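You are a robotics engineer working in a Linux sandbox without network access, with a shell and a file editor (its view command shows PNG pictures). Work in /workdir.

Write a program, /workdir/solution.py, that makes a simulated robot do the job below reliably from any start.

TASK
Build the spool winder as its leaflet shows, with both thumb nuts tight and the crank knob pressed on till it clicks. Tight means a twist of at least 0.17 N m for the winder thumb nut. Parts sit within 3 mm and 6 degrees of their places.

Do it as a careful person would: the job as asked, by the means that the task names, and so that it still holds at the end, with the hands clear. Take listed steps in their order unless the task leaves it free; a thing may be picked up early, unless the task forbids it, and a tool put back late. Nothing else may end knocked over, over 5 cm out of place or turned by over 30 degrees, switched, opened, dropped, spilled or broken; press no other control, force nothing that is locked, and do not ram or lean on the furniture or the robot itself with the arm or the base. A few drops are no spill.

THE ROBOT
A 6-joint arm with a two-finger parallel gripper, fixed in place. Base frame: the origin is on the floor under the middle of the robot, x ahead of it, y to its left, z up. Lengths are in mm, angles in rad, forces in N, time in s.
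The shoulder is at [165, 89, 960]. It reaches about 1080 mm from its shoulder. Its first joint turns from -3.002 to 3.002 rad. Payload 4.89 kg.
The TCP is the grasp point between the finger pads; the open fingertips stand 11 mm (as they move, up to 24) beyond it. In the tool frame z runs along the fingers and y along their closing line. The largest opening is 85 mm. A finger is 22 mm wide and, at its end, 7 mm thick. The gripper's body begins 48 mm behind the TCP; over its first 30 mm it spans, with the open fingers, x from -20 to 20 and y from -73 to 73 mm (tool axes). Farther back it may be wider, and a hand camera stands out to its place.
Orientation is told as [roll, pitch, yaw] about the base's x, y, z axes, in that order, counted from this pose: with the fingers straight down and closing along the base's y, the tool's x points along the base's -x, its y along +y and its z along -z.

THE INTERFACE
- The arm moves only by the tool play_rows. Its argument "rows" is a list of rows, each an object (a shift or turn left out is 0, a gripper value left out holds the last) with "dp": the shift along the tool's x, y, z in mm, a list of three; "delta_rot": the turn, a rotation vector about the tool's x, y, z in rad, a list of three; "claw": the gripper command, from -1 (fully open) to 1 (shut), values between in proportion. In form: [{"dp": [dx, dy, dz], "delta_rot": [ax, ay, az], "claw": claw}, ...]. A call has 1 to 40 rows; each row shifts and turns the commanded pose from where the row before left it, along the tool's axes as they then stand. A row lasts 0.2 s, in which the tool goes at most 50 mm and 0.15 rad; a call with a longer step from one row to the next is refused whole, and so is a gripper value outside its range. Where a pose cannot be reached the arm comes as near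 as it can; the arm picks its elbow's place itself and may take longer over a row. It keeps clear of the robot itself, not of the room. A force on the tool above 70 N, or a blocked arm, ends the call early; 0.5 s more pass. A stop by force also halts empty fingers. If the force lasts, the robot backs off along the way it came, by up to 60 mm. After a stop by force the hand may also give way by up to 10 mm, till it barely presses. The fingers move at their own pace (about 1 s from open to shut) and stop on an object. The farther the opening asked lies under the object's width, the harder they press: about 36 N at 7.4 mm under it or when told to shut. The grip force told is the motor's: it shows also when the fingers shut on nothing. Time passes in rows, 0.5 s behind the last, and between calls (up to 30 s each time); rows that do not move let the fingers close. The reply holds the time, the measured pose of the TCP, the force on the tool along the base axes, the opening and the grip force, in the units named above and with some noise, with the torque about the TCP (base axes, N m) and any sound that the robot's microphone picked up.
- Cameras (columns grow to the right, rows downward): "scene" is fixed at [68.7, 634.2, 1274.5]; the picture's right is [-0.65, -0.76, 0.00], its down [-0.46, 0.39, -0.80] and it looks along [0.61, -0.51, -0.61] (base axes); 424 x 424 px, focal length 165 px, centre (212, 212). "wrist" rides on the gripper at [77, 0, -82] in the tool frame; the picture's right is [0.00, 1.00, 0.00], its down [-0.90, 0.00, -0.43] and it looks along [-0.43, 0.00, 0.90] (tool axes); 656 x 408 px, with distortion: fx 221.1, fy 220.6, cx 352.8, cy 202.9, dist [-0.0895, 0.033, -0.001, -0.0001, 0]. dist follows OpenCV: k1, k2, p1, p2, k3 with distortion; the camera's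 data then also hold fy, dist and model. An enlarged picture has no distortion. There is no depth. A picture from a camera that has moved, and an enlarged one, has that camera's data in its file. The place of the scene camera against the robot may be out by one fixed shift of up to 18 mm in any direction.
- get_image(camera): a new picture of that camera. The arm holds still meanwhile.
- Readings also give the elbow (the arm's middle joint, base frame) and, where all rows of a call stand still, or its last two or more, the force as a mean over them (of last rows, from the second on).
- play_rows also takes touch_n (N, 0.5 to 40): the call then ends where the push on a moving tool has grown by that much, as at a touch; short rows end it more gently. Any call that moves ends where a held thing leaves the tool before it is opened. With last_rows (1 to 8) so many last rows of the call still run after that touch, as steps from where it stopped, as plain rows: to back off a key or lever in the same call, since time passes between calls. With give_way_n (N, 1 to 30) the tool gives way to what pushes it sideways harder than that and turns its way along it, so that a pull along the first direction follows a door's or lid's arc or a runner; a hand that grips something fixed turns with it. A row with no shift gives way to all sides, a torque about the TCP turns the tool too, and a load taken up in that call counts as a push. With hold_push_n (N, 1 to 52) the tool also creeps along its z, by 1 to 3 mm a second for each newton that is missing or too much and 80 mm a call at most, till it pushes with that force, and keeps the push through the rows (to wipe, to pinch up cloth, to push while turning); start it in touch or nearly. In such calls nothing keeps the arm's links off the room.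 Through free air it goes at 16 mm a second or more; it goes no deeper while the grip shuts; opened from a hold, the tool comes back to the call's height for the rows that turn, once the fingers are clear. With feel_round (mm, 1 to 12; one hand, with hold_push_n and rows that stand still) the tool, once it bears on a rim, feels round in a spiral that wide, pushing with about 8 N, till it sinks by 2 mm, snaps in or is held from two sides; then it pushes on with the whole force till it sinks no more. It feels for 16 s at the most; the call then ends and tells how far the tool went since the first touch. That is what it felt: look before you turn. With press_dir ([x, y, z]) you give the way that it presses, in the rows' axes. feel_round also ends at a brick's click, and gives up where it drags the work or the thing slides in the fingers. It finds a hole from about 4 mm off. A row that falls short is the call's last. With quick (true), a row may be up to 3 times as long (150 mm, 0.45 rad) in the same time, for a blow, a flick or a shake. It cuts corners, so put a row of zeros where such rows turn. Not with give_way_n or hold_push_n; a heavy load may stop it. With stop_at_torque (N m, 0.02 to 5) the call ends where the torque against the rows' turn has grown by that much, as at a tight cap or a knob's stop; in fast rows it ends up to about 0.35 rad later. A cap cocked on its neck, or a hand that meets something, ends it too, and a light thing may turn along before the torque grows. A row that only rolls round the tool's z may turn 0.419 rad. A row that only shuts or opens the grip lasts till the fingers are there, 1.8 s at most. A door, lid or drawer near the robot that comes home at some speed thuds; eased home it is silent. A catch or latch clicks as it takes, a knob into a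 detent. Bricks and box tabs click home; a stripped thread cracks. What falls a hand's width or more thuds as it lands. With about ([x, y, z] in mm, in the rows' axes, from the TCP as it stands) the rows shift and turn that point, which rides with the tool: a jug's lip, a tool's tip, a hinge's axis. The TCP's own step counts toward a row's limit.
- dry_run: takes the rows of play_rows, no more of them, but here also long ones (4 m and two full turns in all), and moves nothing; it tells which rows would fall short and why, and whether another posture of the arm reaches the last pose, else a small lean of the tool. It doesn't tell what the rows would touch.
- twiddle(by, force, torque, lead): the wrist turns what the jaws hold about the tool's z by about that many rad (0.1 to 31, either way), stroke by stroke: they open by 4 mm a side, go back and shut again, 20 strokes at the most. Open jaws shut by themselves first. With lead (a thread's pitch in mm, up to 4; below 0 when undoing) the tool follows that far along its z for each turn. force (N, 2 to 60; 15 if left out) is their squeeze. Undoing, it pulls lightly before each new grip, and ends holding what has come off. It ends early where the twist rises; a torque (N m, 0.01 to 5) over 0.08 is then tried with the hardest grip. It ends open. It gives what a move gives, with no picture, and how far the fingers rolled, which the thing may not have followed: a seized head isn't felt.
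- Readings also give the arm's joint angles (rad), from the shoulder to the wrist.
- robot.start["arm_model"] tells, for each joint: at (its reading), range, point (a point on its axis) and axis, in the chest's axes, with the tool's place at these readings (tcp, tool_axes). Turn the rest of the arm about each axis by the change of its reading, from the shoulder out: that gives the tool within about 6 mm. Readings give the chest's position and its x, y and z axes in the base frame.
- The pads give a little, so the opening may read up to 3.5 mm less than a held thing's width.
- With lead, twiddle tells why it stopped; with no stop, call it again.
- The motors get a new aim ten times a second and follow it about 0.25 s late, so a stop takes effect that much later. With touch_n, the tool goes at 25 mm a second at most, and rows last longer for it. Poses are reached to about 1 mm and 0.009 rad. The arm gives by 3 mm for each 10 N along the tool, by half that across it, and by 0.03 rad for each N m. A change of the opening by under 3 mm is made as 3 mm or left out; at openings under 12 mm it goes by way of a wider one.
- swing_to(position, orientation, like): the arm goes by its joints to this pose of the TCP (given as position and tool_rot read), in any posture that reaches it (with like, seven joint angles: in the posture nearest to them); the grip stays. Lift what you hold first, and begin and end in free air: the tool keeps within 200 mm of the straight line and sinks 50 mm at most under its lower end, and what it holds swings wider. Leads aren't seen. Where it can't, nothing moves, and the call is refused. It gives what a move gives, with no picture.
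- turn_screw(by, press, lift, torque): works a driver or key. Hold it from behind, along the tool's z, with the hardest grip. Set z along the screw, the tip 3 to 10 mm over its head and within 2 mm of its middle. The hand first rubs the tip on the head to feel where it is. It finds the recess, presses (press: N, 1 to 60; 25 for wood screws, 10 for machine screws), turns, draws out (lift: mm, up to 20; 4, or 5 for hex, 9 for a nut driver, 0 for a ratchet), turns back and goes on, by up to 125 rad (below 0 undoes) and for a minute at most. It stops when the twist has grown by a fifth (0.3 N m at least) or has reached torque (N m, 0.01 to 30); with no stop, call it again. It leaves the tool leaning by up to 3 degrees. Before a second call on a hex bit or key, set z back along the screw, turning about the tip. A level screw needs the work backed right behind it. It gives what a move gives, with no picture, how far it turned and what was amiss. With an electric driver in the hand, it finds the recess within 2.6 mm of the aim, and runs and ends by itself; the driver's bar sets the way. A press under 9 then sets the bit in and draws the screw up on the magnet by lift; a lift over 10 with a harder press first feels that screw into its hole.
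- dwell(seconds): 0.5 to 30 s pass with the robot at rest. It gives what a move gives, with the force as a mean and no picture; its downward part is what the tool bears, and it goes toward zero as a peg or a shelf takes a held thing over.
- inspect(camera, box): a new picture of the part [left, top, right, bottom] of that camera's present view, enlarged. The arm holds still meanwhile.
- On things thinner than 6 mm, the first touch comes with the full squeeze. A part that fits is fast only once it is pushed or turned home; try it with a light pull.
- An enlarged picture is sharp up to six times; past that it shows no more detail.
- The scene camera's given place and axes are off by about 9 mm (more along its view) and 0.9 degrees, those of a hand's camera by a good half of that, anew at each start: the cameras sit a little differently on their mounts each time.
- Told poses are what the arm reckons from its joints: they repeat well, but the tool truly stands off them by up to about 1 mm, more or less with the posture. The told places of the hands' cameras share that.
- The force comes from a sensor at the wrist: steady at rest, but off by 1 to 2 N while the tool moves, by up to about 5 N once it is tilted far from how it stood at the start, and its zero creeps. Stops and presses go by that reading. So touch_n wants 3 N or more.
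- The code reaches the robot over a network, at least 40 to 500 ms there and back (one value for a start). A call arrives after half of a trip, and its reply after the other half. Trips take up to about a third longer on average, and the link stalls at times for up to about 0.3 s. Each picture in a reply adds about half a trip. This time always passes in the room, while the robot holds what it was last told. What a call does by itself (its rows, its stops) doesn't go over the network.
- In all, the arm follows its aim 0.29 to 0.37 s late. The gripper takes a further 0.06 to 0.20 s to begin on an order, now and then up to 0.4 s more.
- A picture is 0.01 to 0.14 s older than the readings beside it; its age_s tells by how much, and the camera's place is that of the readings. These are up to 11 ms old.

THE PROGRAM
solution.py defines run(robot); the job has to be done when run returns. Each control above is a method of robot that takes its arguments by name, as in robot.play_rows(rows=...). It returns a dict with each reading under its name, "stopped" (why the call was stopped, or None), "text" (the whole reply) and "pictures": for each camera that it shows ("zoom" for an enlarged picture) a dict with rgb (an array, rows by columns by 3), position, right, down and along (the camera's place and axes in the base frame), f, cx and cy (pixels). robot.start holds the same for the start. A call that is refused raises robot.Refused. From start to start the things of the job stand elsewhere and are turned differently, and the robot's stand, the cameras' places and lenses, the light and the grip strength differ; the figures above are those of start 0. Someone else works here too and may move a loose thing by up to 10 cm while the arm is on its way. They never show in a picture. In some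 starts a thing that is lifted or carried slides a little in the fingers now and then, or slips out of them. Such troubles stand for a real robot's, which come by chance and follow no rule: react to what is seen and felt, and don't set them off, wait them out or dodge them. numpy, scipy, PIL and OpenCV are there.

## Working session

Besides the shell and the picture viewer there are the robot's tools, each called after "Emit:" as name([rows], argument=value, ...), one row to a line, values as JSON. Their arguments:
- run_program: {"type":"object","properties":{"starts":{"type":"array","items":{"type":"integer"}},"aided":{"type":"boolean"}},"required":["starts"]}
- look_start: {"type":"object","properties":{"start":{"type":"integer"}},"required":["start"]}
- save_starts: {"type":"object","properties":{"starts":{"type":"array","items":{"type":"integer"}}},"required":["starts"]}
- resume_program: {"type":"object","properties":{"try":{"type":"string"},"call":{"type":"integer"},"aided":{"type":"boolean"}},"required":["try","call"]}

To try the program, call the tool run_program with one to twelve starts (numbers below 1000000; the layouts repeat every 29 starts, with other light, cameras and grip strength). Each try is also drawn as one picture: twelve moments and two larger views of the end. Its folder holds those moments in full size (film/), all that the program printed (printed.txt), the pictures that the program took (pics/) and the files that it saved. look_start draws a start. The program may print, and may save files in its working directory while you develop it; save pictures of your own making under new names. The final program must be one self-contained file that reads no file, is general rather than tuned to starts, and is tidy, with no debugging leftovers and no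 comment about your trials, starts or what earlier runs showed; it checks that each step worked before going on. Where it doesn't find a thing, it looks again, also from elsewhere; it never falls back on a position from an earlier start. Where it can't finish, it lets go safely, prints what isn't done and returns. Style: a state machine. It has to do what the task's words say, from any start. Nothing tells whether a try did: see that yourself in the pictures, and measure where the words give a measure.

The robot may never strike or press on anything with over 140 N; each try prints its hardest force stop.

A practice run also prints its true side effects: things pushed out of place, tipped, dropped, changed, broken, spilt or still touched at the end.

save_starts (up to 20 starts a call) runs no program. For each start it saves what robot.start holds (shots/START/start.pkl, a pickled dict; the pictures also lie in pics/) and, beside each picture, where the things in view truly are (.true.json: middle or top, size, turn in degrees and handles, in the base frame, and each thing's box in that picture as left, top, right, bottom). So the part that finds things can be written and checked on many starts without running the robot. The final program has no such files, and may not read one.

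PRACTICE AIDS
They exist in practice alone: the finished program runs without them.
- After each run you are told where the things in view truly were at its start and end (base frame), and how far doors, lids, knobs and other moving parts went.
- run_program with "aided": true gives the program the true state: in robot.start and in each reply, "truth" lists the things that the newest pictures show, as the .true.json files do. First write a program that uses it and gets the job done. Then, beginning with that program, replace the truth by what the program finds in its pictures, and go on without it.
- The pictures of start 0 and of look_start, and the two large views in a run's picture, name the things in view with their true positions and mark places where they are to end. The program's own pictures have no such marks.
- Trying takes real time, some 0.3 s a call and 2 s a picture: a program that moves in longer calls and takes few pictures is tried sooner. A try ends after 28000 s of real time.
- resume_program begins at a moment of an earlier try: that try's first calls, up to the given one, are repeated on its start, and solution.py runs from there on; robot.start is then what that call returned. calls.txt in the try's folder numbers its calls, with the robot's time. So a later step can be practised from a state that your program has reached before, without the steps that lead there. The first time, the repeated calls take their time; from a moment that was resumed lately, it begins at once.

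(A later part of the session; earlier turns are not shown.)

```bash
cd /workdir; cat dev/p8_grasp.py
```

```text
# ----------------------------------------------------------------------------- planning a grasp

SPINS = np.arange(24) * np.pi / 12
THIN = 10.0          # a lying part thinner than this is taken with the fingertips on the ground
PUSH_SLACK = 8.0     # how far the fingertips go before they meet a part that they push


@dataclass(eq=False)
class Hold:
    """A way for the pads to take a part: its pose and the grip's middle, in the tool frame."""
    cost: float
    held: Pose
    grip: np.ndarray
    width: float

    @property
    def attitude(self):
        return self.held.R.tobytes()

    @property
    def by_ends(self):
        return abs(self.held.axis[1]) > 0.5


@lru_cache(maxsize=None)
def side_holds(kind, width, low, high):
    """The holds that close across a cylinder of the part, the firmest and straightest first.

    A long part that the camera would see end on cannot be measured well in the hand.
    """
    tip, line = fingertip(width), np.outer(np.linspace(low, high, 160), UP)
    found = []
    for slant in np.radians(span(150, 10)):
        R = turn([0.0, slant, 0.0]) @ TOOL_DOWN
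        heights = np.arange(max(low - 3.0, high - 32.0), high + 3.0, 2.0 if slant else 1.0) + 0.7
        end_on = angle_between(R[:, 2], CAMERA_IN_TOOL.p - UP * tip) < 0.15
        asides = span(12, 2) if slant else span(4, 4)
        if width < THIN:
            corner = 11.0 * abs(np.cos(slant)) - width / 2 + vec(0.8, 1.3)
            asides = np.r_[asides, corner, -corner]
        for height, aside in grid(heights, asides):
            held = Pose(UP * tip - R @ vec(aside, 0.0, height), R)
            x, _, z = held.apply(line).T
            inside = np.minimum(11.0 - np.abs(x), np.minimum(tip - z, z - tip + 36.0))
            length = (inside > 1.0).mean() * (high - low)
            firm = length > min(4.5, 0.3 * width) and inside.max() > min(3.5, 0.22 * width)
            if firm and held.apply(kind.peg)[2] > -32.0:
                cost = (0.2 * abs(slant) + 3.0 / min(length, 20.0) + 3.0 / min(inside.max(), 9.0) + 0.002 * length
                        + (0.15 if slant else 0.02 * abs(aside)) + end_on * (kind.height / 120.0) ** 2)
                found.append(Hold(cost, held, held.apply(line[inside > 1.0].mean(0)), width))
    return sorted(found, key=lambda hold: hold.cost)


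def holds(kind):
    return side_holds(kind, kind.width, *kind.zone)


@lru_cache(maxsize=None)
def end_holds(kind):
    """The holds that take a lying part by its two ends."""
    tip, found = fingertip(kind.height), []
    for side, spin, depth, aside in grid((-1, 1), SPINS[:3] / 3, np.arange(-0.5, kind.width / 2 - 1.0), span(9, 3)):
        grip, R = vec(aside, 0.0, tip - depth), turn([side * np.pi / 2, 0.0, 0.0]) @ turn(UP * spin)
        found.append(Hold(6.0 / (depth + 4.0) + 0.04 * abs(aside), Pose(grip - R @ kind.centre, R), grip, kind.height))
    return sorted(found, key=lambda hold: hold.cost)


@dataclass
class Stance:
    """Where the tool stands, how wide its fingers open there, and how far short of the seat it lets go."""
    cost: float
    tool: Pose
    opening: float
    drop: float


@dataclass
class Plan:
    cost: float
    pick: Stance
    place: Stance
    held: Pose
    hold: Hold

    @property
    def goal(self):
        return self.place.tool @ self.held


class Planner:
    """Finds a hold with which the hand has room both to take a part and to put it in its place."""

    ROOM = ((0.0, 12.0, 4), (0.15, 9.0, 2), (0.45, 6.0, 1), (0.9, 4.0, 0))    # cost, spare opening, margin

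    def __init__(self, world, part, *without):
        self.world, self.kin, self.part, self.kind = world, world.kin, part, part.kind
        self.terrain = world.terrain(part, *without)
        self.ends = [part.pose]
        if self.kind.reversible and part.pose.tilt > 1.0:
            self.ends.append(flipped(self.kind, part.pose))
        self.known_picks, self.at_pick = {}, {}

    def posture_cost(self, tool):
        """The cost of the arm's posture, or None where the pose is too flat or far out of reach."""
        lean, sideways = np.pi - tool.tilt, abs(tool.R[2, 1])
        if lean > 1.15 or sideways > 0.5:
            return None
        spare, roll, _ = self.kin.solve(tool)
        if spare < -25.0 or abs(roll) > self.kin.roll_limit:
            return None
        return 0.02 * roll ** 2 + 0.5 * lean ** 2 + 2.0 * sideways ** 2 + 0.3 * ramp(spare, 30.0, 0.0)

    def clears_part(self, tool, held, width):
        """Whether the fingers pass the part itself when they come straight down to this hold."""
        points = held.inverse().apply(np.vstack(hand_points(round(width + 3))))
        points = points[np.linalg.norm(points - self.kind.centre, axis=1) < self.kind.radius + 25.0]
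        up = (tool @ held).R[2]
        return not any(self.kind.bulk.reaches(points + rise * up, 1.2) for rise in (0.0, 8.0, 20.0))

    def stance(self, tool, width, cost, drops):
        least = 0.4 if width < THIN else 1.5
        for drop in drops:
            raised = tool.shifted(UP * drop)

            def fits(spare, margin):
                return all(self.terrain.hand_gap(raised, width + extra, margin) > least for extra in (0.0, spare))

            if (fits(*self.ROOM[-1][1:]) and self.kin.allows(raised) and self.kin.allows(tool.shifted(UP * 70.0))
                    and (arm_gap := self.terrain.arm_gap(raised)) > 5.0):
                room, spare = next((room, spare) for room, spare, margin in self.ROOM if fits(spare, margin))
                return Stance(cost + room + 0.06 * drop + ramp(arm_gap, 40.0, 0.0), tool, width + spare, drop)
        return None

    def stances(self, poses, hold, postures, drops=(0.0,)):
        """The stances with room for this hold at each spin of the poses, the best first."""
        back = hold.held.inverse()
        if hold.attitude not in postures:
            spun = [(k, pose.spun(spin)) for pose in poses for k, spin in enumerate(SPINS)]
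            postures[hold.attitude] = [(k, pose, self.posture_cost(pose @ back)) for k, pose in spun]
        found = [(k, self.stance(pose @ back, hold.width, cost, drops))
                 for k, pose, cost in postures[hold.attitude] if cost is not None]
        return sorted((item for item in found if item[1]), key=lambda item: item[1].cost)

    def picks(self, hold):
        """The stances from which the part can be taken with this hold, each with its spin's number."""
        if hold not in self.known_picks:
            self.known_picks[hold] = [(k, pick) for k, pick in self.stances(self.ends, hold, self.at_pick)
                                      if self.clears_part(pick.tool, hold.held.spun(-SPINS[k]), hold.width)]
        return self.known_picks[hold]

    def plan(self, choice, seat, period=0.0, drops=(0.0,)):
        """The best plan, with a hold of this choice, to the seat or to one spun by a multiple of period."""
        stride, best, at_place = max(1, round(period / SPINS[1])), None, {}
        for hold in choice:
            if best and hold.cost >= best.cost:
                break
            if hold.attitude in at_place and all(cost is None for _, _, cost in at_place[hold.attitude]):
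                continue
            picks = self.picks(hold)
            if not picks or best and hold.cost + picks[0][1].cost >= best.cost:
                continue
            for j, place in self.stances([seat], hold, at_place, drops):
                for k, pick in picks:
                    cost = hold.cost + pick.cost + place.cost
                    if (j - k) % stride == 0 and (best is None or cost < best.cost):
                        best = Plan(cost, pick, place, hold.held.spun(-SPINS[k]), hold)
        return best

    def ways_to_park(self):
        """The choices of holds that can take the part, each with the tilt at which to set it down."""
        kind = self.kind
        ways = [(holds(kind), tilt) for tilt, rests in ((0.0, kind.stands), (np.pi / 2, kind.lies)) if rests]
        if kind.lies and kind.height < 60.0 and self.part.pose.tilt > 1.0:
            ways.append((end_holds(kind), np.pi / 2))
        return [(choice, tilt) for choice, tilt in ways if any(map(self.picks, choice))]

    def parkings(self, avoid=()):
        """Plans that stand the part up on a free place of the board or, failing that, lay it down there."""
        away = bearing(self.world.kit.R[:, 1])
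        for choice, tilt in self.ways_to_park():
            for way in (0.0, 0.8, -0.8, 1.57, -1.57) if tilt else (0.0,):
                R = turn(UP * (away + way)) @ turn([0.0, -tilt, 0.0]) if tilt else self.world.kit.R
                for place in self.world.free_places(self.part, R, avoid):
                    if plan := self.plan(choice, place, self.kind.spin if self.kind is BRIDGE else 0.0):
                        yield plan

    def turn_over(self):
        """A plan that lets an overturned part go as nearly upright as the wrist allows, to tip onto its foot."""
        kind, plans = self.kind, []
        rims = [side_holds(kind, 2 * radius - 1.0, low, high) for radius, low, high in kind.teeth if radius < 30.0]
        for place in self.world.free_places(self.part, self.world.kit.R, ())[:2]:
            for hold, lean in product(chain(holds(kind), *rims), (-0.75, -0.55, 1.15)):
                for k, pick in self.picks(hold)[:1]:
                    held = hold.held.spun(-SPINS[k])
                    goal = self.world.rested(kind, tool_rotation(self.kin.azimuth(place.p), lean) @ held.R, place.p)
                    stance = goal.tilt < 1.3 and self.stance(goal @ held.inverse(), hold.width, 0.0, (0.0, 10.0, 20.0))
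                    if stance:
                        cost = hold.cost + pick.cost + stance.cost + 5.0 * goal.tilt ** 2
                        plans.append(Plan(cost, pick, stance, held, hold))
        return min(plans, key=lambda plan: plan.cost, default=None)

    def supposing(self, pose):
        """The planner for the part once it has been moved to this pose."""
        return Planner(self.world, Part(self.kind, pose), self.part)

    def pushes(self):
        """Ways for the shut fingertips to slide the part to where it can be taken: the first pose and the shift."""
        pose, centre, terrain = self.part.pose, self.part.centre, self.terrain
        points = pose.apply(self.kind.points)
        sunk = min(terrain.gaps(points, 0).min(), 0.0) - 1.5
        settled = turn(swing_between(pose.axis, UP)) @ pose.R if pose.tilt < 0.6 else pose.R
        for length, angle in grid((40.0, 100.0, 210.0, 290.0), SPINS[::2] + bearing(self.world.kit.R[:, 0])):
            way = heading(angle)
            path = np.outer(np.linspace(0.0, length, int(length / 5)), way)
            if terrain.gaps((points + path[:, None]).reshape(-1, 3), 0).min() < sunk:
                continue
            tip = centre + way * (((points - centre) @ way).min() - 11.0 - PUSH_SLACK)
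            turns = [tool_rotation(angle + spin) for spin in SPINS[::6]] + [tool_rotation(self.kin.azimuth(tip), 0.7)]
            for aside, R in product((0.0, 5.0, -5.0), turns):
                tool = Pose(tip + aside * np.cross(UP, way) - R[:, 2] * fingertip(0.0), R)
                rise = 2.5 - min(terrain.hand_gap(tool.shifted(step), 0.0, 2) for step in path[::2])
                ends = [tool.shifted(step + UP * rise) for step in path[[0, -1]]]
                if rise < 2.0 and all(self.kin.allows(end) and terrain.arm_gap(end) > 5.0 for end in ends):
                    pushed = self.world.rested(self.kind, settled, centre + way * (length - PUSH_SLACK))
                    if self.supposing(pushed).ways_to_park():
                        yield ends[0], path[-1]
                    break

    def drags(self):
        """Ways for the shut fingertips, set on top of a lying part, to roll it from an edge or to tip it
        onto its foot: the tool pose for the first touch and the shift.
        """
        kind, pose, terrain = self.kind, self.part.pose, self.terrain
        if abs(pose.axis[2]) > 0.3:
            return

        def room(way):
            points = pose.apply(kind.points)
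            return sum(terrain.gaps(points + length * way, 0).min() > -2.5 for length in range(4, 64, 4))

        def clear(tool):
            return terrain.hand_gap(tool, 0.0, 1) > 1.5 and self.kin.allows(tool) and terrain.arm_gap(tool) > 5.0

        along = unit(pose.axis * vec(1, 1, 0))
        way = max((np.cross(along, UP), np.cross(UP, along)), key=room) if kind.lies else -along
        top = pose.apply(UP * np.mean(kind.zone)) + UP * (kind.width / 2 + fingertip(0.0))
        for roll, spin in grid(np.arange(15.0, 2.0, -1.0), SPINS):
            ahead = 11.0 * abs(np.cos(spin)) + 7.0 * abs(np.sin(spin)) - 1.0 - roll
            first, shift = Pose(top + way * ahead, tool_rotation(bearing(way) + spin)), way * 2.0 * roll
            if ahead > -5.5 and clear(first) and clear(first.shifted(shift)):
                yield first, shift
```

```bash
cd /workdir; for r in 036_start28 037_start28 038_start25 038_start4; do echo == $r; ls runs/$r; head -c 600 runs/$r/printed.txt; done; cat dev/p5_world.py
```

```text
== 036_start28
calls.txt
film
film.png
log.txt
printed.txt
solution.py
clock: 804.8
position: [-1.0, 319.0, 888.9]
tool_rot: [0.01, -0.525, 0.319]
force: [1.3, -0.1, -0.7]
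ft_torque: [0.04, 0.17, 0.07]
opening: 85.2
finger_force: 0.0
joint angles: [1.714, -0.138, 0.0, 2.557, 2.534, 2.086, 1.361]
elbow: [61.1, -59.0, 1381.0]
out of reach, approached as far as the arm can: row 27 (row 27: the arm would meet the robot's body; short by 4.0 mm and 0.017 rad)
joints allow a turn about the tool's z of: [1.571, -4.363]
chest position: [0.1, 0.1, 960.0]
chest axes: [[1.0, 0.0, 0.0], [0.0, 1.0, 0.0], [0.0, 0.0, 1.0]]
== 037_start28
calls.txt
film
film.png
log.txt
pics
printed.txt
solution.py
zone.pkl
== 038_start25
calls.txt
film
film.png
log.txt
pics
printed.txt
solution.py
zone.pkl
== 038_start4
calls.txt
film
film.png
log.txt
pics
printed.txt
solution.py
zone.pkl


# ----------------------------------------------------------------------------- keeping clear

def box_points(x, y, z, spacing):
    """Points on the faces of a box."""
    axes = [np.linspace(low, high, int(np.ceil((high - low) / spacing)) + 1) for low, high in (x, y, z)]
    points = grid(*axes)
    return points[((points == points.min(0)) | (points == points.max(0))).any(1)]


@lru_cache(maxsize=None)
def hand_points(opening):
    """Points on the fingers and on the rest of the hand, in the tool frame."""
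    half, tip = opening / 2, fingertip(opening)
    finger = np.vstack([box_points((-11, 11), (half, half + 7.5), (tip - 38, tip), 3.7),
                        box_points((-8, 8), (half + 7.5, half + 15), (tip - 36, tip - 6), 4.0),
                        box_points((-19, 19), (half, half + 32), (tip - 60, tip - 38), 7.0)])
    link = box_points((-20, 20), (0, max(half + 32, 62)), (-90, -48), 8.0)
    barrel = [radius * heading(a) + UP * z for z in np.arange(-180, -89, 9) for a in np.arange(28) * np.pi / 14
              for radius in ((38.0,) if z < -90 else (20.0, 29.0, 38.0))]
    body = np.vstack([box_points((60, 94), (-12, 12), (-112, -81), 8.0),
                      box_points((36, 60), (-12, 12), (-115, -95), 8.0),
                      box_points((-53, -29), (-15, 15), (-117, -82), 8.0), barrel])
    mirror = vec(1, -1, 1)
    return np.vstack([finger, finger * mirror]), np.vstack([link, link * mirror, body])


class Terrain:
    """The height of everything that the hand has to keep clear of, over a grid in the kit frame."""

    CORNER, SIZE = vec(-800.0, -450.0), (950, 1600)
    TIGHT, ROOMY, WIDE, ARM = 1, 5, 20, 46

    def __init__(self, kit, kin, solids, cloths, leaflet_foot):
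        self.back, self.kin, self.maps = kit.inverse(), kin, {}
        behind = self.CORNER[1] + np.arange(self.SIZE[0])[:, None] - leaflet_foot
        self.heights = np.maximum(cloths, TABLE + np.clip(LEAFLET_SLOPE * behind, 0.0, 295.0), dtype=np.float32)
        for corners in solids:
            local = self.back.apply(corners)
            cells = np.rint((cv2.convexHull(local[:, :2].astype(np.float32))[:, 0] - self.CORNER) * 16).astype(np.int32)
            low = np.clip(cells.min(0) // 16, 0, None)
            patch = self.heights[low[1]:max(cells[:, 1].max() // 16 + 2, 0), low[0]:max(cells[:, 0].max() // 16 + 2, 0)]
            if patch.size:
                mask = cv2.fillConvexPoly(np.zeros(patch.shape, np.uint8), cells - 16 * low, 1, shift=4)
                patch[mask > 0] = np.maximum(patch[mask > 0], local[:, 2].max())

    def gaps(self, points, margin):
        """How far each point stands above all that lies within the margin round it."""
        if margin not in self.maps:
            outline = cv2.MORPH_ELLIPSE if 1 < margin <= self.ROOMY else cv2.MORPH_RECT
            self.maps[margin] = cv2.dilate(self.heights, cv2.getStructuringElement(outline, (2 * margin + 1,) * 2))
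        local = self.back.apply(points)
        cells = np.clip(np.rint(local[:, :2] - self.CORNER).astype(int), 0, np.array(self.SIZE[::-1]) - 1)
        return local[:, 2] - self.maps[margin][cells[:, 1], cells[:, 0]]

    def levels(self, points):
        return np.asarray(points)[:, 2] - self.gaps(points, self.TIGHT)

    def hit(self, eye, point):
        """Where the sight line through the point first comes near something."""
        line = point + unit(point - eye) * np.arange(-110.0, 30.0)[:, None]
        return line[np.argmax(np.r_[self.gaps(line[:-1], self.TIGHT) < 8.0, True])]

    def hand_gap(self, tool, opening, margin):
        fingers, body = hand_points(round(opening))
        return min(self.gaps(tool.apply(fingers), margin).min(),
                   self.gaps(tool.apply(body), max(margin, self.ROOMY)).min() - 4.0)

    def arm_gap(self, tool):
        return self.gaps(self.kin.solve(tool)[2], self.ARM).min() - self.ARM

    def hides(self, point, eye, beyond):
        """The share of sight lines to a small patch round the point that something blocks."""
        sight = unit(eye - point)
        patch = point + grid(span(8, 4), span(8, 4), [0]) @ frame_along(sight).T
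        lines = patch[:, None] + sight * np.arange(beyond, 150.0, 3.0)[:, None]
        return float((self.gaps(lines.reshape(-1, 3), self.TIGHT).reshape(len(patch), -1).min(1) < 0).mean())


class World:
    """What is known of the kit, the parts and the things round them."""

    def __init__(self, kin, kit):
        self.kin, self.kit, self.parts = kin, kit, []
        self.cloths = np.full(Terrain.SIZE, BOARD + 62.0, np.float32)

    def lacks(self, kind):
        alike = lookalikes(kind)
        return sum(part.kind in alike for part in self.parts) < sum(map(STOCK.get, alike))

    def terrain(self, *without, leaflet_foot=LEAFLET_FOOT[0]):
        """The terrain without these parts. The leaflets are taken to stand as near as the parts allow."""
        solids = [self.kit.apply(corners) for shape in (FIXTURES, SIDE_WALL) for corners in shape.corners]
        for part in self.parts:
            _, y, z = (self.kit.inverse() @ part.pose).apply(part.kind.points).T
            leaflet_foot = max(leaflet_foot, (y - (z - TABLE) / LEAFLET_SLOPE).max())
            if part not in without:
                solids += [part.pose.apply(corners) for corners in part.kind.bulk.corners]
        return Terrain(self.kit, self.kin, solids, self.cloths, leaflet_foot)

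    def ground(self, points):
        """The height of the plate, the board or the table under the points."""
        x, y, _ = self.kit.inverse().apply(points).T
        on = [(x > left) & (x < right) & (y > front) & (y < back)
              for (left, right), (front, back) in ((PLATE_X, PLATE_Y), (BOARD_X, BOARD_Y))]
        return self.kit.p[2] + np.select(on, (0.0, BOARD), TABLE)

    def rested(self, kind, R, point):
        """The pose of a part turned by R that rests on the ground with its centre over the point."""
        return rest_on(kind, R, vec(*point[:2], self.ground([point])[0]))

    def follow_board(self, shift):
        """Takes up a small shift of the board, which slides on the table with all that stands on it."""
        for part in self.parts:
            if self.ground([part.centre])[0] > self.kit.p[2] + BOARD - 1.0:
                part.pose = part.pose.shifted(shift)
        self.kit = self.kit.shifted(shift)

    def free_places(self, part, R, avoid):
        """Poses on the board where the part, turned by R, can rest with room round it, the handiest first."""
        terrain, rest = self.terrain(part), rest_on(part.kind, R, np.zeros(3))
        spots = self.kit.apply(grid(np.arange(-370, 380, 10), np.arange(-175, 120, 10), [BOARD]))
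        outline = cv2.convexHull(rest.apply(part.kind.points)[:, :2].astype(np.float32))[:, 0]
        outline = np.column_stack([outline, np.zeros(len(outline))])[::len(outline) // 24 + 1]
        rim = outline / np.linalg.norm(outline, axis=1, keepdims=True)
        points = spots[:, None] + np.vstack([outline + 18.0 * rim, outline * 0.7, outline * 0.3])
        flat = terrain.gaps(points.reshape(-1, 3), terrain.WIDE).reshape(len(spots), -1).min(1) > -1.0
        under = (spots[:, None] + outline + 15.0 * rim).reshape(-1, 3)
        inside = self.ground(under).reshape(len(spots), -1).min(1) > spots[:, 2] - 1.0
        chosen = []
        for spot in sorted(spots[flat & inside], key=lambda at: norm(at - self.kit.p) + 0.5 * norm(at - part.centre)):
            if (len(chosen) < 3 and all(norm(spot - other) > 60.0 for other in chosen)
                    and all(norm(spot - other) > 100.0 + part.kind.radius for other in avoid)
                    and self.kin.solve(Pose(spot + UP * 40.0, tool_rotation(self.kin.azimuth(spot))))[0] > 40.0):
                chosen.append(spot)
        return [rest.shifted(spot) for spot in chosen]

    def blockers(self, point, without=None):
        """The shapes near this point that can hide something."""
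        return [(FIXTURES, self.kit)] + [(part.kind.bulk, part.pose) for part in self.parts if part is not without
                                         and norm(part.centre - point) < part.kind.radius + 110.0]


class Pilot:
    """Takes the hand, with what it holds, from place to place above the terrain."""

    def __init__(self, arm, eye, world):
        self.arm, self.eye, self.world, self.kin = arm, eye, world, arm.kin

    def go(self, poses, **options):
        stopped = self.arm.follow(poses, **options)
        if stopped:
            raise Setback("the arm stopped on its way: " + stopped)

    def travel(self, goal, terrain, load=None, opening=None):
        """Rises as far as the way needs, goes round the first joint and sinks to the goal."""
        openings = {self.arm.opening, opening or self.arm.opening}

        def lowest_safe(pose):
            gap = min(terrain.arm_gap(pose) - 20.0,
                      *(terrain.hand_gap(pose, width, terrain.WIDE) for width in openings))
            if load is not None:
                gap = min(gap, terrain.gaps(pose.apply(load), terrain.WIDE).min())
            return pose.p[2] + max(0.0, 18.0 - gap)

        path = [self.arm.aim] + self.arm.arc(self.arm.aim, goal, step=25.0)
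        levels = ndimage.maximum_filter1d([lowest_safe(pose) for pose in path], 5, mode="nearest")
        levels = np.minimum(np.maximum.accumulate(levels), np.maximum.accumulate(levels[::-1])[::-1])
        path = [pose.shifted(UP * (level - pose.p[2])) for pose, level in zip(path, levels)]
        if path[0].p[2] > self.arm.aim.p[2] + 2.0:
            self.go(self.arm.line(self.arm.aim, path[0], 20.0))
        path[0] = self.arm.aim
        way = [pose for a, b in zip(path, path[1:]) for pose in self.arm.line(a, b, 45.0, 0.14)]
        if path[-1].p[2] > goal.p[2] + 2.0:
            self.go(way, opening=opening)
            way, opening = self.arm.line(self.arm.aim, goal, 20.0), None
        self.go(way, opening=opening, rest=1)
        self.arm.aim = self.arm.pose
        if norm(goal.p - self.arm.aim.p) > 4.0:
            self.arm.settle(goal)
        if norm(goal.p - self.arm.aim.p) > 4.0:
            self.kin.declined.append(self.kin.wrist(goal))
            raise Setback("the arm fell short of a pose")

    def can_look_from(self, tool, terrain):
        return (self.kin.allows(tool) and terrain.hand_gap(tool, MAX_OPENING, terrain.WIDE) > 15.0
                and terrain.arm_gap(tool) > 40.0)

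    def look_from(self, point, yaw, slant, distance, terrain):
        """Takes the camera to the nearest thing to this view that the arm can reach."""
        azimuth = self.kin.azimuth(point)
        for share, more in ((1.0, 0.0), (1.0, 0.15), (1.0, 0.3), (0.5, 0.3), (0.5, 0.5), (0.0, 0.5), (0.0, 0.7)):
            for lean in (-0.25, 0.1):
                tool = self.eye.viewpoint(point, azimuth + share * wrap(yaw - azimuth), slant + more, distance,
                                          slant + more + lean)
                if self.can_look_from(tool, terrain):
                    return self.travel(tool, terrain, opening=MAX_OPENING)
        raise Setback("no place to look from")

    def study(self, point, radius, count, terrain, earlier=(), slant=0.6):
        """Close pictures of the ball round the point, from well separated and open sides."""
        azimuth, views = self.kin.azimuth(point), []
        for side, steep, further in grid(span(2.4, 0.4), (slant - 0.3, slant, slant + 0.3), (0, 70, 140)):
            for lean in (-0.35, -0.05):
                tool = self.eye.viewpoint(point, azimuth + side, steep, 185.0 + radius + further, steep + lean)
                if self.can_look_from(tool, terrain):
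                    camera = tool.apply(CAMERA_IN_TOOL.p)
                    cost = (0.12 * abs(side) + 0.8 * abs(steep - slant) + further / 300
                            + 1.5 * terrain.hides(point, camera, min(radius, 20.0)))
                    views.append((cost, unit(camera - point), tool))
                    break
        if not views:
            raise Setback("no place to look from")
        sights, pictures = [unit(picture.camera.p - point) for picture in earlier], []
        for _ in range(count):
            _, sight, tool = min(views, key=lambda view: view[0] + sum(
                3.0 * max(0.0, 0.8 - angle_between(view[1], other)) for other in sights))
            sights.append(sight)
            self.travel(tool, terrain, opening=MAX_OPENING)
            pictures.append(self.eye.close_up(point, radius))
        return pictures
```

```bash
cd /workdir; cat dev/pa_job.py
```

```text
# ----------------------------------------------------------------------------- the job

@dataclass(eq=False)
class Fixture:
    """A hole's mouth or a stud's top on the base plate."""
    shape: Shape
    place: np.ndarray


@dataclass(eq=False)
class Step:
    """One part of the leaflet: what it goes on, its foot's height over the plate, and how it is fitted."""
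    kind: Kind
    supports: list
    level: float
    fit: object
    part: Part = None


def leaflet():
    studs = [Fixture(STUD, place + UP * 58.0) for place in STUDS]
    axles = [Step(AXLE, [Fixture(Shape().bore(4.05, 0.0), hole)], -11.6, Hand.fit_pin) for hole in AXLE_HOLES]
    spacers = [Step(SPACER, [axle], 0.0, Hand.fit_loose) for axle in axles[2:]]
    gears = [Step(kind, [axle], level, Hand.fit_gear) for kind, axle, level in zip(
        (CRANK_GEAR, DOUBLE_GEAR, IDLER_GEAR, SPINDLE_GEAR), axles, (0.3, 0.3, 12.2, 12.2))]
    pillars = [Step(PILLAR, [stud], 0.0, Hand.fit_loose) for stud in studs]
    bridge = Step(BRIDGE, studs, 34.2, Hand.fit_loose)
    nuts = [Step(NUT, [stud], 43.8, Hand.slide_home) for stud in studs]
    crank = Step(CRANK, [gears[0]], 45.4, Hand.fit_crank)
    hub = Step(HUB, [gears[3]], 45.3, Hand.fit_hub)
    post = Step(POST, [Fixture(Shape().bore(5.05, 0.0), POST_HOLE)], -10.7, Hand.fit_pin)
    knob = Step(KNOB, [crank], 56.0, Hand.fit_knob)
    roller = Step(ROLLER, [post], 86.6, Hand.fit_loose)
    return [*axles, *spacers, *gears, *pillars, bridge, *nuts, crank, hub, post, knob, roller]


PATIENCE = 30    # grasps, searches and setbacks in one step before the job is given up

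# The views that calibrate the camera: the point looked at (kit frame), from which side, the slant and the distance.
PLATE_VIEWS = ((-170, 20, 0.0, 0.1, 400), (170, 20, 0.0, 0.1, 400), (0, 130, 0.0, 0.1, 400), (0, 20, 0.0, 0.7, 280),
               (0, 20, -1.4, 0.3, 210), (0, 20, 0.0, 0.35, 200), (0, 20, 1.4, 0.3, 210))


class State(Enum):
    FIND_KIT = auto()
    CALIBRATE = auto()
    SURVEY = auto()
    TOUCH_PLATE = auto()
    NEXT_STEP = auto()
    SIGHT = auto()
    LOCATE = auto()
    SEARCH = auto()
    PLAN = auto()
    MAKE_ROOM = auto()
    SHIFT = auto()
    PICK = auto()
    FIT = auto()
    SET_DOWN = auto()
    TIGHTEN = auto()
    PRESS = auto()
    CHECK = auto()
    ALIGN = auto()
    RECOVER = auto()
    LEAVE = auto()
    DONE = auto()


class Builder:
    """The state machine. Each state is the method of its name and returns the next state."""

    def __init__(self, robot):
        self.robot, self.arm = robot, Arm(robot)
        self.eye, self.kin = Eye(robot, self.arm), self.arm.kin
        self.world = World(self.kin, None)
        self.pilot = Pilot(self.arm, self.eye, self.world)
        self.gauge = Gauge(self.pilot)
        self.hand = Hand(self.gauge)
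        self.steps, self.sightings, self.tiles, self.doubted, self.fallen = leaflet(), [], [], [], set()
        self.step = self.part = self.seat = self.sighted = self.travel = None
        self.grasp = self.fastening = self.lost_at = None
        self.surveys = self.searches = self.attempts = self.detours = 0
        self.parking = self.level_known = False

    def run(self):
        state = State.FIND_KIT
        while state is not State.DONE:
            self.attempts += state in (State.PLAN, State.SEARCH, State.ALIGN, State.RECOVER)
            if self.attempts > PATIENCE:
                state = State.LEAVE
            TAG(state, self)
            try:
                state = getattr(self, state.name.lower())()
            except (Setback, self.robot.Refused, ValueError, cv2.error) as trouble:
                print("Setback in %s: %s" % (state.name, trouble))
                LOG(traceback.format_exc()[-900:]) if not isinstance(trouble, Setback) else None
                state = State.DONE if state is State.LEAVE else State.RECOVER
        undone = [step.kind.name for step in self.steps if step.part is None]
        print("Not done: " + ", ".join(undone) if undone else "The spool winder is built.")

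    @property
    def away(self):
        return bearing(self.world.kit.R[:, 1])

    def find_kit(self):
        arm, eye, origin = self.arm, self.eye, self.kin.origin
        first, level = self.kin.azimuth(arm.pose.p), max(arm.pose.p[2], origin[2] + 150.0)
        self.pilot.go(arm.line(arm.aim, arm.aim.shifted(UP * (level - arm.aim.p[2])), 40.0))
        for side in (0.0, 0.7, -0.7, 1.3, -1.3):
            tool = Pose(vec(*origin[:2], level) + heading(first + side) * 470.0, tool_rotation(first + side, -0.15))
            self.pilot.go(arm.arc(arm.aim, tool), opening=MAX_OPENING, rest=1)
            bridge = spot_bridge(eye.take([0, 0, *eye.size]), origin)
            if bridge is None:
                continue
            tool = eye.viewpoint(bridge.apply([0, 80, 0]), bearing(bridge.R[:, 1]), 0.25, 400.0, 0.1)
            self.pilot.go(arm.arc(arm.aim, tool), rest=1)
            picture = eye.frame(bridge.apply(grid((-220, 220), (-50, 230), [0])))
            self.world.kit = spot_plate(picture, bridge.p[2])
            if self.world.kit is not None:
                eye.gains = white_balance(picture, self.world.kit)
                return State.CALIBRATE
        raise Setback("the winder's base is not in sight")

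    def calibrate(self):
        """Finds the camera's mounting error and the kit frame from many views of the plate's holes."""
        kit, terrain, self.sightings = self.world.kit, self.world.terrain(), []
        for x, y, side, slant, distance in PLATE_VIEWS:
            self.pilot.look_from(kit.apply([x, y, 0]), self.away + side, slant, distance, terrain)
            picture = self.eye.frame(kit.apply(grid((-100, 100), (-22, 75), [0])))
            pixels = plate_holes_in(picture, kit)
            if pixels is not None:
                self.sightings.append((picture, pixels))
        if len(self.sightings) < 5:
            raise Setback("the plate's holes show in only %d views" % len(self.sightings))
        self.eye.mount_error, self.world.kit, misfit = adjust(self.sightings, kit)
        LOG("cal", len(self.sightings), self.eye.mount_error.p.round(2), self.world.kit.p.round(2), round(misfit, 3))
        if misfit > 0.6:
            raise Setback("the views of the plate disagree by %.1f mm" % misfit)
        kit = self.world.kit
        self.world.parts = [Part(kind, Pose(kit.apply(place), kit.R)) for kind, place in (
            *((AXLE, place) for place in RACK_PLACES[:4]), (POST, RACK_PLACES[4] + UP * 3.0), (BRIDGE, BRIDGE_REST))]
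        return State.SURVEY

    def tile_picture(self, middle):
        return self.eye.frame(middle + grid((-175, 175), (-122, 122), [0]) @ self.world.kit.R.T)

    def survey(self):
        """Looks down on the whole table, tile by tile, each time from slightly different places."""
        terrain, tiles = self.world.terrain(), []
        shift = 25.0 * heading(2.4 * self.surveys) * bool(self.surveys)
        self.surveys += 1
        for column, x in enumerate((-345, -115, 115, 345)):
            for y in (-125, 55, 235)[::1 if column % 2 else -1]:
                middle = self.world.kit.apply(vec(x, y, BOARD) + shift)
                self.pilot.look_from(middle, self.away, 0.1, 400.0, terrain)
                tiles.append((middle, self.tile_picture(middle)))
        survey = Survey(self.world, [picture for _, picture in tiles], self.fallen)
        survey.run(self.doubted)
        LOG("survey", len(self.world.parts))
        self.world.cloths, self.tiles = survey.cloths(), self.tiles or tiles
        return State.LOCATE if self.level_known else State.TOUCH_PLATE

    def touch_plate(self):
        """Takes the plate's height from a light touch of the fingertips on a bare part of it."""
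        arm, kit, terrain, opening = self.arm, self.world.kit, self.world.terrain(), 20.0
        tools = [Pose(kit.apply([x, 28.0, fingertip(opening)]), tool_rotation(self.away))
                 for x in (10, 60, -50, 100, -100)]
        tool = next((tool for tool in tools if terrain.hand_gap(tool, opening, terrain.ROOMY) > -1.0), None)
        if tool is None:
            raise Setback("no bare place on the plate")
        self.pilot.travel(tool.shifted(UP * 8.0), terrain, opening=opening)
        touched = arm.move(tool.shifted(UP * -6.0), step=1.5, touch_n=4.0)
        level = arm.pose.p[2] - fingertip(opening)
        self.pilot.go(arm.line(arm.aim, tool.shifted(UP * 20.0), 10.0))
        if not touched or abs(level - kit.p[2]) > 4.0:
            raise Setback("the plate is not felt where it is seen")
        self.eye.mount_error, self.world.kit, _ = adjust(self.sightings, kit, level)
        LOG("cal", self.eye.mount_error.p.round(2), self.world.kit.p.round(2))
        for part in self.world.parts:
            part.pose = part.pose.shifted(self.world.kit.p - kit.p)
        for _, picture in self.tiles:
            picture.camera = picture.told @ self.eye.mount_error
        self.level_known = True
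        return State.NEXT_STEP

    def next_step(self):
        self.step = next((step for step in self.steps if step.part is None), None)
        self.searches = self.attempts = self.detours = self.arm.clicks = 0
        self.seat = self.fastening = None
        self.kin.declined.clear()
        return State.SIGHT if self.step else State.LEAVE

    def sight(self):
        """Measures the peg, pegs or hole that the step's part goes on, and from them its seat."""
        step, tops = self.step, []
        for support in step.supports:
            if isinstance(support, Fixture):
                expected = Pose(self.world.kit.apply(support.place), self.world.kit.R)
                tops.append(self.gauge.sight(support.shape, expected, np.zeros(3)).p)
                if norm((tops[-1] - expected.p)[:2]) > 1.2:
                    self.world.follow_board((tops[-1] - expected.p) * vec(1, 1, 0))
            else:
                part = support.part
                part.pose = self.gauge.sight(part.kind.shape, part.pose, UP * part.kind.height, part)
                tops.append(part.pose.apply(part.kind.peg))
        yaw = bearing(self.world.kit.R[:, 0])
        if step.kind is BRIDGE:
            yaw = bearing(tops[1] - tops[0])
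        elif step.kind is CRANK:
            yaw += wrap(bearing(step.supports[0].part.pose.R[:, 0]) - yaw, np.pi / 2)
        top = np.mean(tops, axis=0)
        self.seat = self.sighted = Pose(vec(*top[:2], self.world.kit.p[2] + step.level), turn(UP * yaw))
        self.travel = top[2] - self.seat.p[2]
        return State.LOCATE

    def locate(self):
        """Measures the nearest loose part of the step's kind, once all that has fallen is accounted for."""
        kind = self.step.kind
        unsure = [part for part in self.world.parts if part.fallen]
        loose = [part for part in self.world.parts if not part.placed and part.kind in lookalikes(kind)
                 and (part.kind is kind or not part.measured)]
        if not unsure and (not loose or self.searches < 3 and any(map(self.world.lacks, self.fallen))):
            return State.SEARCH
        self.part = min(unsure or loose, key=lambda part: (part.kind is not kind, norm(part.centre - self.seat.p)))
        if not self.gauge.locate(self.part):
            return self.miss(self.part)
        if self.part.kind is not kind:
            return State.LOCATE
        if self.on_peg(self.part.pose) and (kind in (NUT, KNOB) or self.seated(self.part.pose)):
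            return self.fasten()
        return State.PLAN

    def miss(self, part):
        """Forgets a part that is not where it was taken to be."""
        print("Looking for a missing %s." % part.kind.name)
        self.world.parts.remove(part)
        self.fallen.update(lookalikes(part.kind))
        if part.fallen and not part.measured:
            self.doubted.append(part)
        else:
            self.lost_at, self.searches = self.lost_at if part.fallen else part.centre, 0
        return State.SEARCH

    def search(self):
        """Looks for what has changed since the first survey: where a part was lost, then all over the table."""
        self.searches += 1
        if self.searches % 7 == 0:
            self.doubted.clear()
        if self.lost_at is None or self.searches % 3 == 0:
            return State.SURVEY
        reach = 230.0 if self.searches % 3 == 1 else np.inf
        tiles = [(middle, before) for middle, before in self.tiles if norm((middle - self.lost_at)[:2]) < reach]
        terrain, pictures = self.world.terrain(), []
        for middle, before in tiles:
            self.pilot.travel(before.tool, terrain, opening=MAX_OPENING)
            pictures.append(self.tile_picture(middle))
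        Survey(self.world, pictures, self.fallen, [before for _, before in tiles]).run(self.doubted)
        return State.LOCATE

    def plan_fitting(self, planner):
        kind = self.step.kind
        period = kind.spin if kind in (CRANK_GEAR, CRANK, BRIDGE) else 0.0
        drops = [drop for drop in (4.0, 9.0, 15.0) if drop < self.travel - 8.0 and kind in (SPACER, PILLAR, ROLLER)]
        return planner.plan(holds(kind), self.seat, period, [0.0] + drops)

    def plan(self):
        """Plans to fit the part at once or, failing that, to set it down where it can be taken for that."""
        planner = Planner(self.world, self.part)
        self.grasp = self.plan_fitting(planner)
        self.parking = self.grasp is None
        if self.parking:
            self.grasp = next((plan for plan in islice(planner.parkings(), 10)
                               if self.plan_fitting(planner.supposing(plan.goal))), None)
        if not self.grasp and self.part.pose.tilt > 1.4 and not self.part.kind.lies:
            self.grasp = planner.turn_over()
        LOGPLAN(self)
        return State.PICK if self.grasp else State.MAKE_ROOM

    def make_room(self):
        """Plans to move a loose part that keeps the hand from the step's part or from its seat."""
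        part, places = self.part, (self.part.centre, self.seat.p)
        stuck = not Planner(self.world, part).ways_to_park()
        self.detours += 1

        def distance(other):
            return min(norm((other.centre - place)[:2]) for place in places[:2 - stuck]) - 2.0 * other.kind.radius

        def hinders(other):
            planner = Planner(self.world, part, other)
            return bool(planner.ways_to_park() if stuck else self.plan_fitting(planner))

        near = sorted((other for other in self.world.parts if other is not part and not other.placed
                       and distance(other) < 90.0), key=distance)[:5]
        for other in [*filter(hinders, near)] or near * (self.detours % 2 == 0):
            if not self.gauge.locate(other):
                return self.miss(other)
            self.grasp = next(Planner(self.world, other).parkings(places), None)
            if self.grasp:
                self.part = other
                LOGPLAN(self)
                return State.PICK
        return State.SHIFT

    def shift(self):
        """Sets the part down anywhere else or, where it cannot be taken, pushes or rolls it into the open."""
        part, planner = self.part, Planner(self.world, self.part)
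        self.grasp = next(planner.parkings(), None)
        LOGPLAN(self)
        if self.grasp:
            return State.PICK
        for tool, shift in planner.pushes():
            return self.moved(unit(shift) * (self.hand.push(tool, shift) - PUSH_SLACK))
        for tool, shift in planner.drags():
            self.hand.drag(tool, shift)
            return self.moved(shift / 2)
        if self.detours % 4 == 3:
            self.doubted.append(part)
            return self.miss(part)
        raise Setback("the hand has no room to take or fit the %s" % part.kind.name)

    def moved(self, shift):
        """Has the part measured anew after it was moved by about this shift."""
        part = self.part
        part.pose, part.fallen = part.pose.shifted(shift), True
        self.lost_at = part.centre
        return State.LOCATE

    def pick(self):
        self.lost_at = self.part.centre
        self.hand.pick(self.part, self.grasp)
        return State.SET_DOWN if self.parking else State.FIT

    def fit(self):
        hand = self.hand
        hand.carry(self.travel + 4.0)
        self.step.fit(hand, self.travel)
        hand.release()
        self.seat = Pose(vec(*self.part.pose.p[:2], self.seat.p[2]), hand.goal.R)
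        hand.withdraw()
        return self.fasten()

    def set_down(self):
        self.hand.carry(6.0 + self.grasp.place.drop)
        self.hand.set_down()
        self.hand.release()
        self.hand.withdraw()
        self.lost_at = self.part.centre
        return State.LOCATE

    def fasten(self):
        """The state that follows once the part is on its peg."""
        self.fastening = {NUT: State.TIGHTEN, KNOB: State.PRESS}.get(self.step.kind)
        return self.fastening or State.CHECK

    def tool_over_seat(self, height, opening):
        """The upright tool whose fingertips stand this high over the seat."""
        return Pose(self.seat.p + UP * (height + fingertip(opening)), tool_rotation(self.kin.azimuth(self.seat.p)))

    def tighten(self):
        hand, tool = self.hand, self.tool_over_seat(4.7, NUT.width)
        height = float(np.clip(self.part.pose.p[2] - self.seat.p[2], 0.0, 8.0))
        hand.fingers_to(tool.shifted(UP * height), NUT.width + 12.0)
        self.part.pose = self.seat
        hand.run_down(tool, height)
        twist = hand.tighten(tool)
        hand.withdraw()
        if twist < LEAST_TWIST:
            raise Setback("the nut bears a twist of only %.2f N m" % twist)
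        print("A thumb nut bears a twist of %.2f N m." % twist)
        return State.CHECK

    def press(self):
        if not self.arm.clicks:
            self.hand.press(self.tool_over_seat(KNOB.height, 0.0))
            self.hand.withdraw(25.0)
        if not self.arm.clicks:
            raise Setback("the knob has not clicked")
        return State.CHECK

    def on_peg(self, pose):
        return norm((pose.p - self.seat.p)[:2]) < 2.5 and pose.tilt < 0.2

    def seated(self, pose):
        return self.on_peg(pose) and abs(pose.p[2] - self.seat.p[2]) < 1.9 and pose.tilt < 0.085

    def check(self):
        """Looks whether the part sits in its place, as sighted or as felt. The knob's place turns with the crank."""
        part, knob = self.part, self.part.kind is KNOB
        fit = self.gauge.on_seat(part, self.seat, 14.0 if knob else 3.0)
        if fit.quality < 0.25:
            self.fastening = None
            raise Setback("the %s is not seen on its seat" % part.kind.name)
        part.pose = fit.pose
        self.seat = min(self.seat, self.sighted, key=lambda seat: norm(seat.p - fit.pose.p))
        if knob:
            crank = self.step.supports[0].part
            crank.pose = Pose(crank.pose.p, turn(UP * bearing(fit.pose.p - crank.pose.p)))
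            self.seat = Pose(vec(*crank.pose.apply(CRANK.peg)[:2], self.seat.p[2]), self.seat.R)
        if not self.seated(fit.pose):
            raise Setback("the %s stands %.1f mm off its seat" % (part.kind.name, norm(fit.pose.p - self.seat.p)))
        if knob and abs(self.crank_offset) > 0.05 and self.attempts < PATIENCE - 6:
            return State.ALIGN
        part.placed, self.step.part = True, part
        return State.NEXT_STEP

    @property
    def crank_offset(self):
        """The turn that would make the crank point along the bridge, as the leaflet shows it."""
        return wrap(bearing(self.world.kit.R[:, 0]) - bearing(self.step.supports[0].part.pose.R[:, 0]))

    def align(self):
        angle, centre = self.crank_offset, self.step.supports[0].part.pose.p
        self.hand.wind(self.tool_over_seat(8.0, KNOB.width), angle + 0.02 * np.sign(angle), centre)
        self.part.pose = self.seat = self.seat.turned(UP * angle, centre)
        self.hand.withdraw(30.0)
        return State.CHECK

    def recover(self):
        """Frees the hand after a setback and picks the state from which to try again."""
        arm, hand = self.arm, self.hand
        arm.aim = arm.pose
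        if hand.holding:
            hand.put_back()
            return State.LOCATE if self.on_peg(self.part.pose) else State.SIGHT
        if hand.part is not None:
            last = arm.pose @ hand.held
            hand.let_go()
            self.lost_at = last.p
            if self.on_peg(last):
                self.part.pose = self.seat
            return State.LOCATE if norm((last.p - self.part.pose.p)[:2]) < 60.0 else self.miss(self.part)
        if not self.world.parts:
            return State.FIND_KIT
        if not self.level_known:
            return State.SURVEY
        return self.fastening or (State.LOCATE if self.seat else State.SIGHT)

    def leave(self):
        """Lets go of what the hand may still hold, on whatever is under it, and takes the hand clear."""
        arm = self.arm
        arm.aim = arm.pose
        if self.hand.holding:
            arm.move(arm.aim.shifted(UP * -250.0), step=4.0, touch_n=4.0)
            self.hand.let_go()
        arm.move(arm.aim.shifted(UP * 60.0), step=20.0)
        return State.DONE


def run(robot):
    Builder(robot).run()
```

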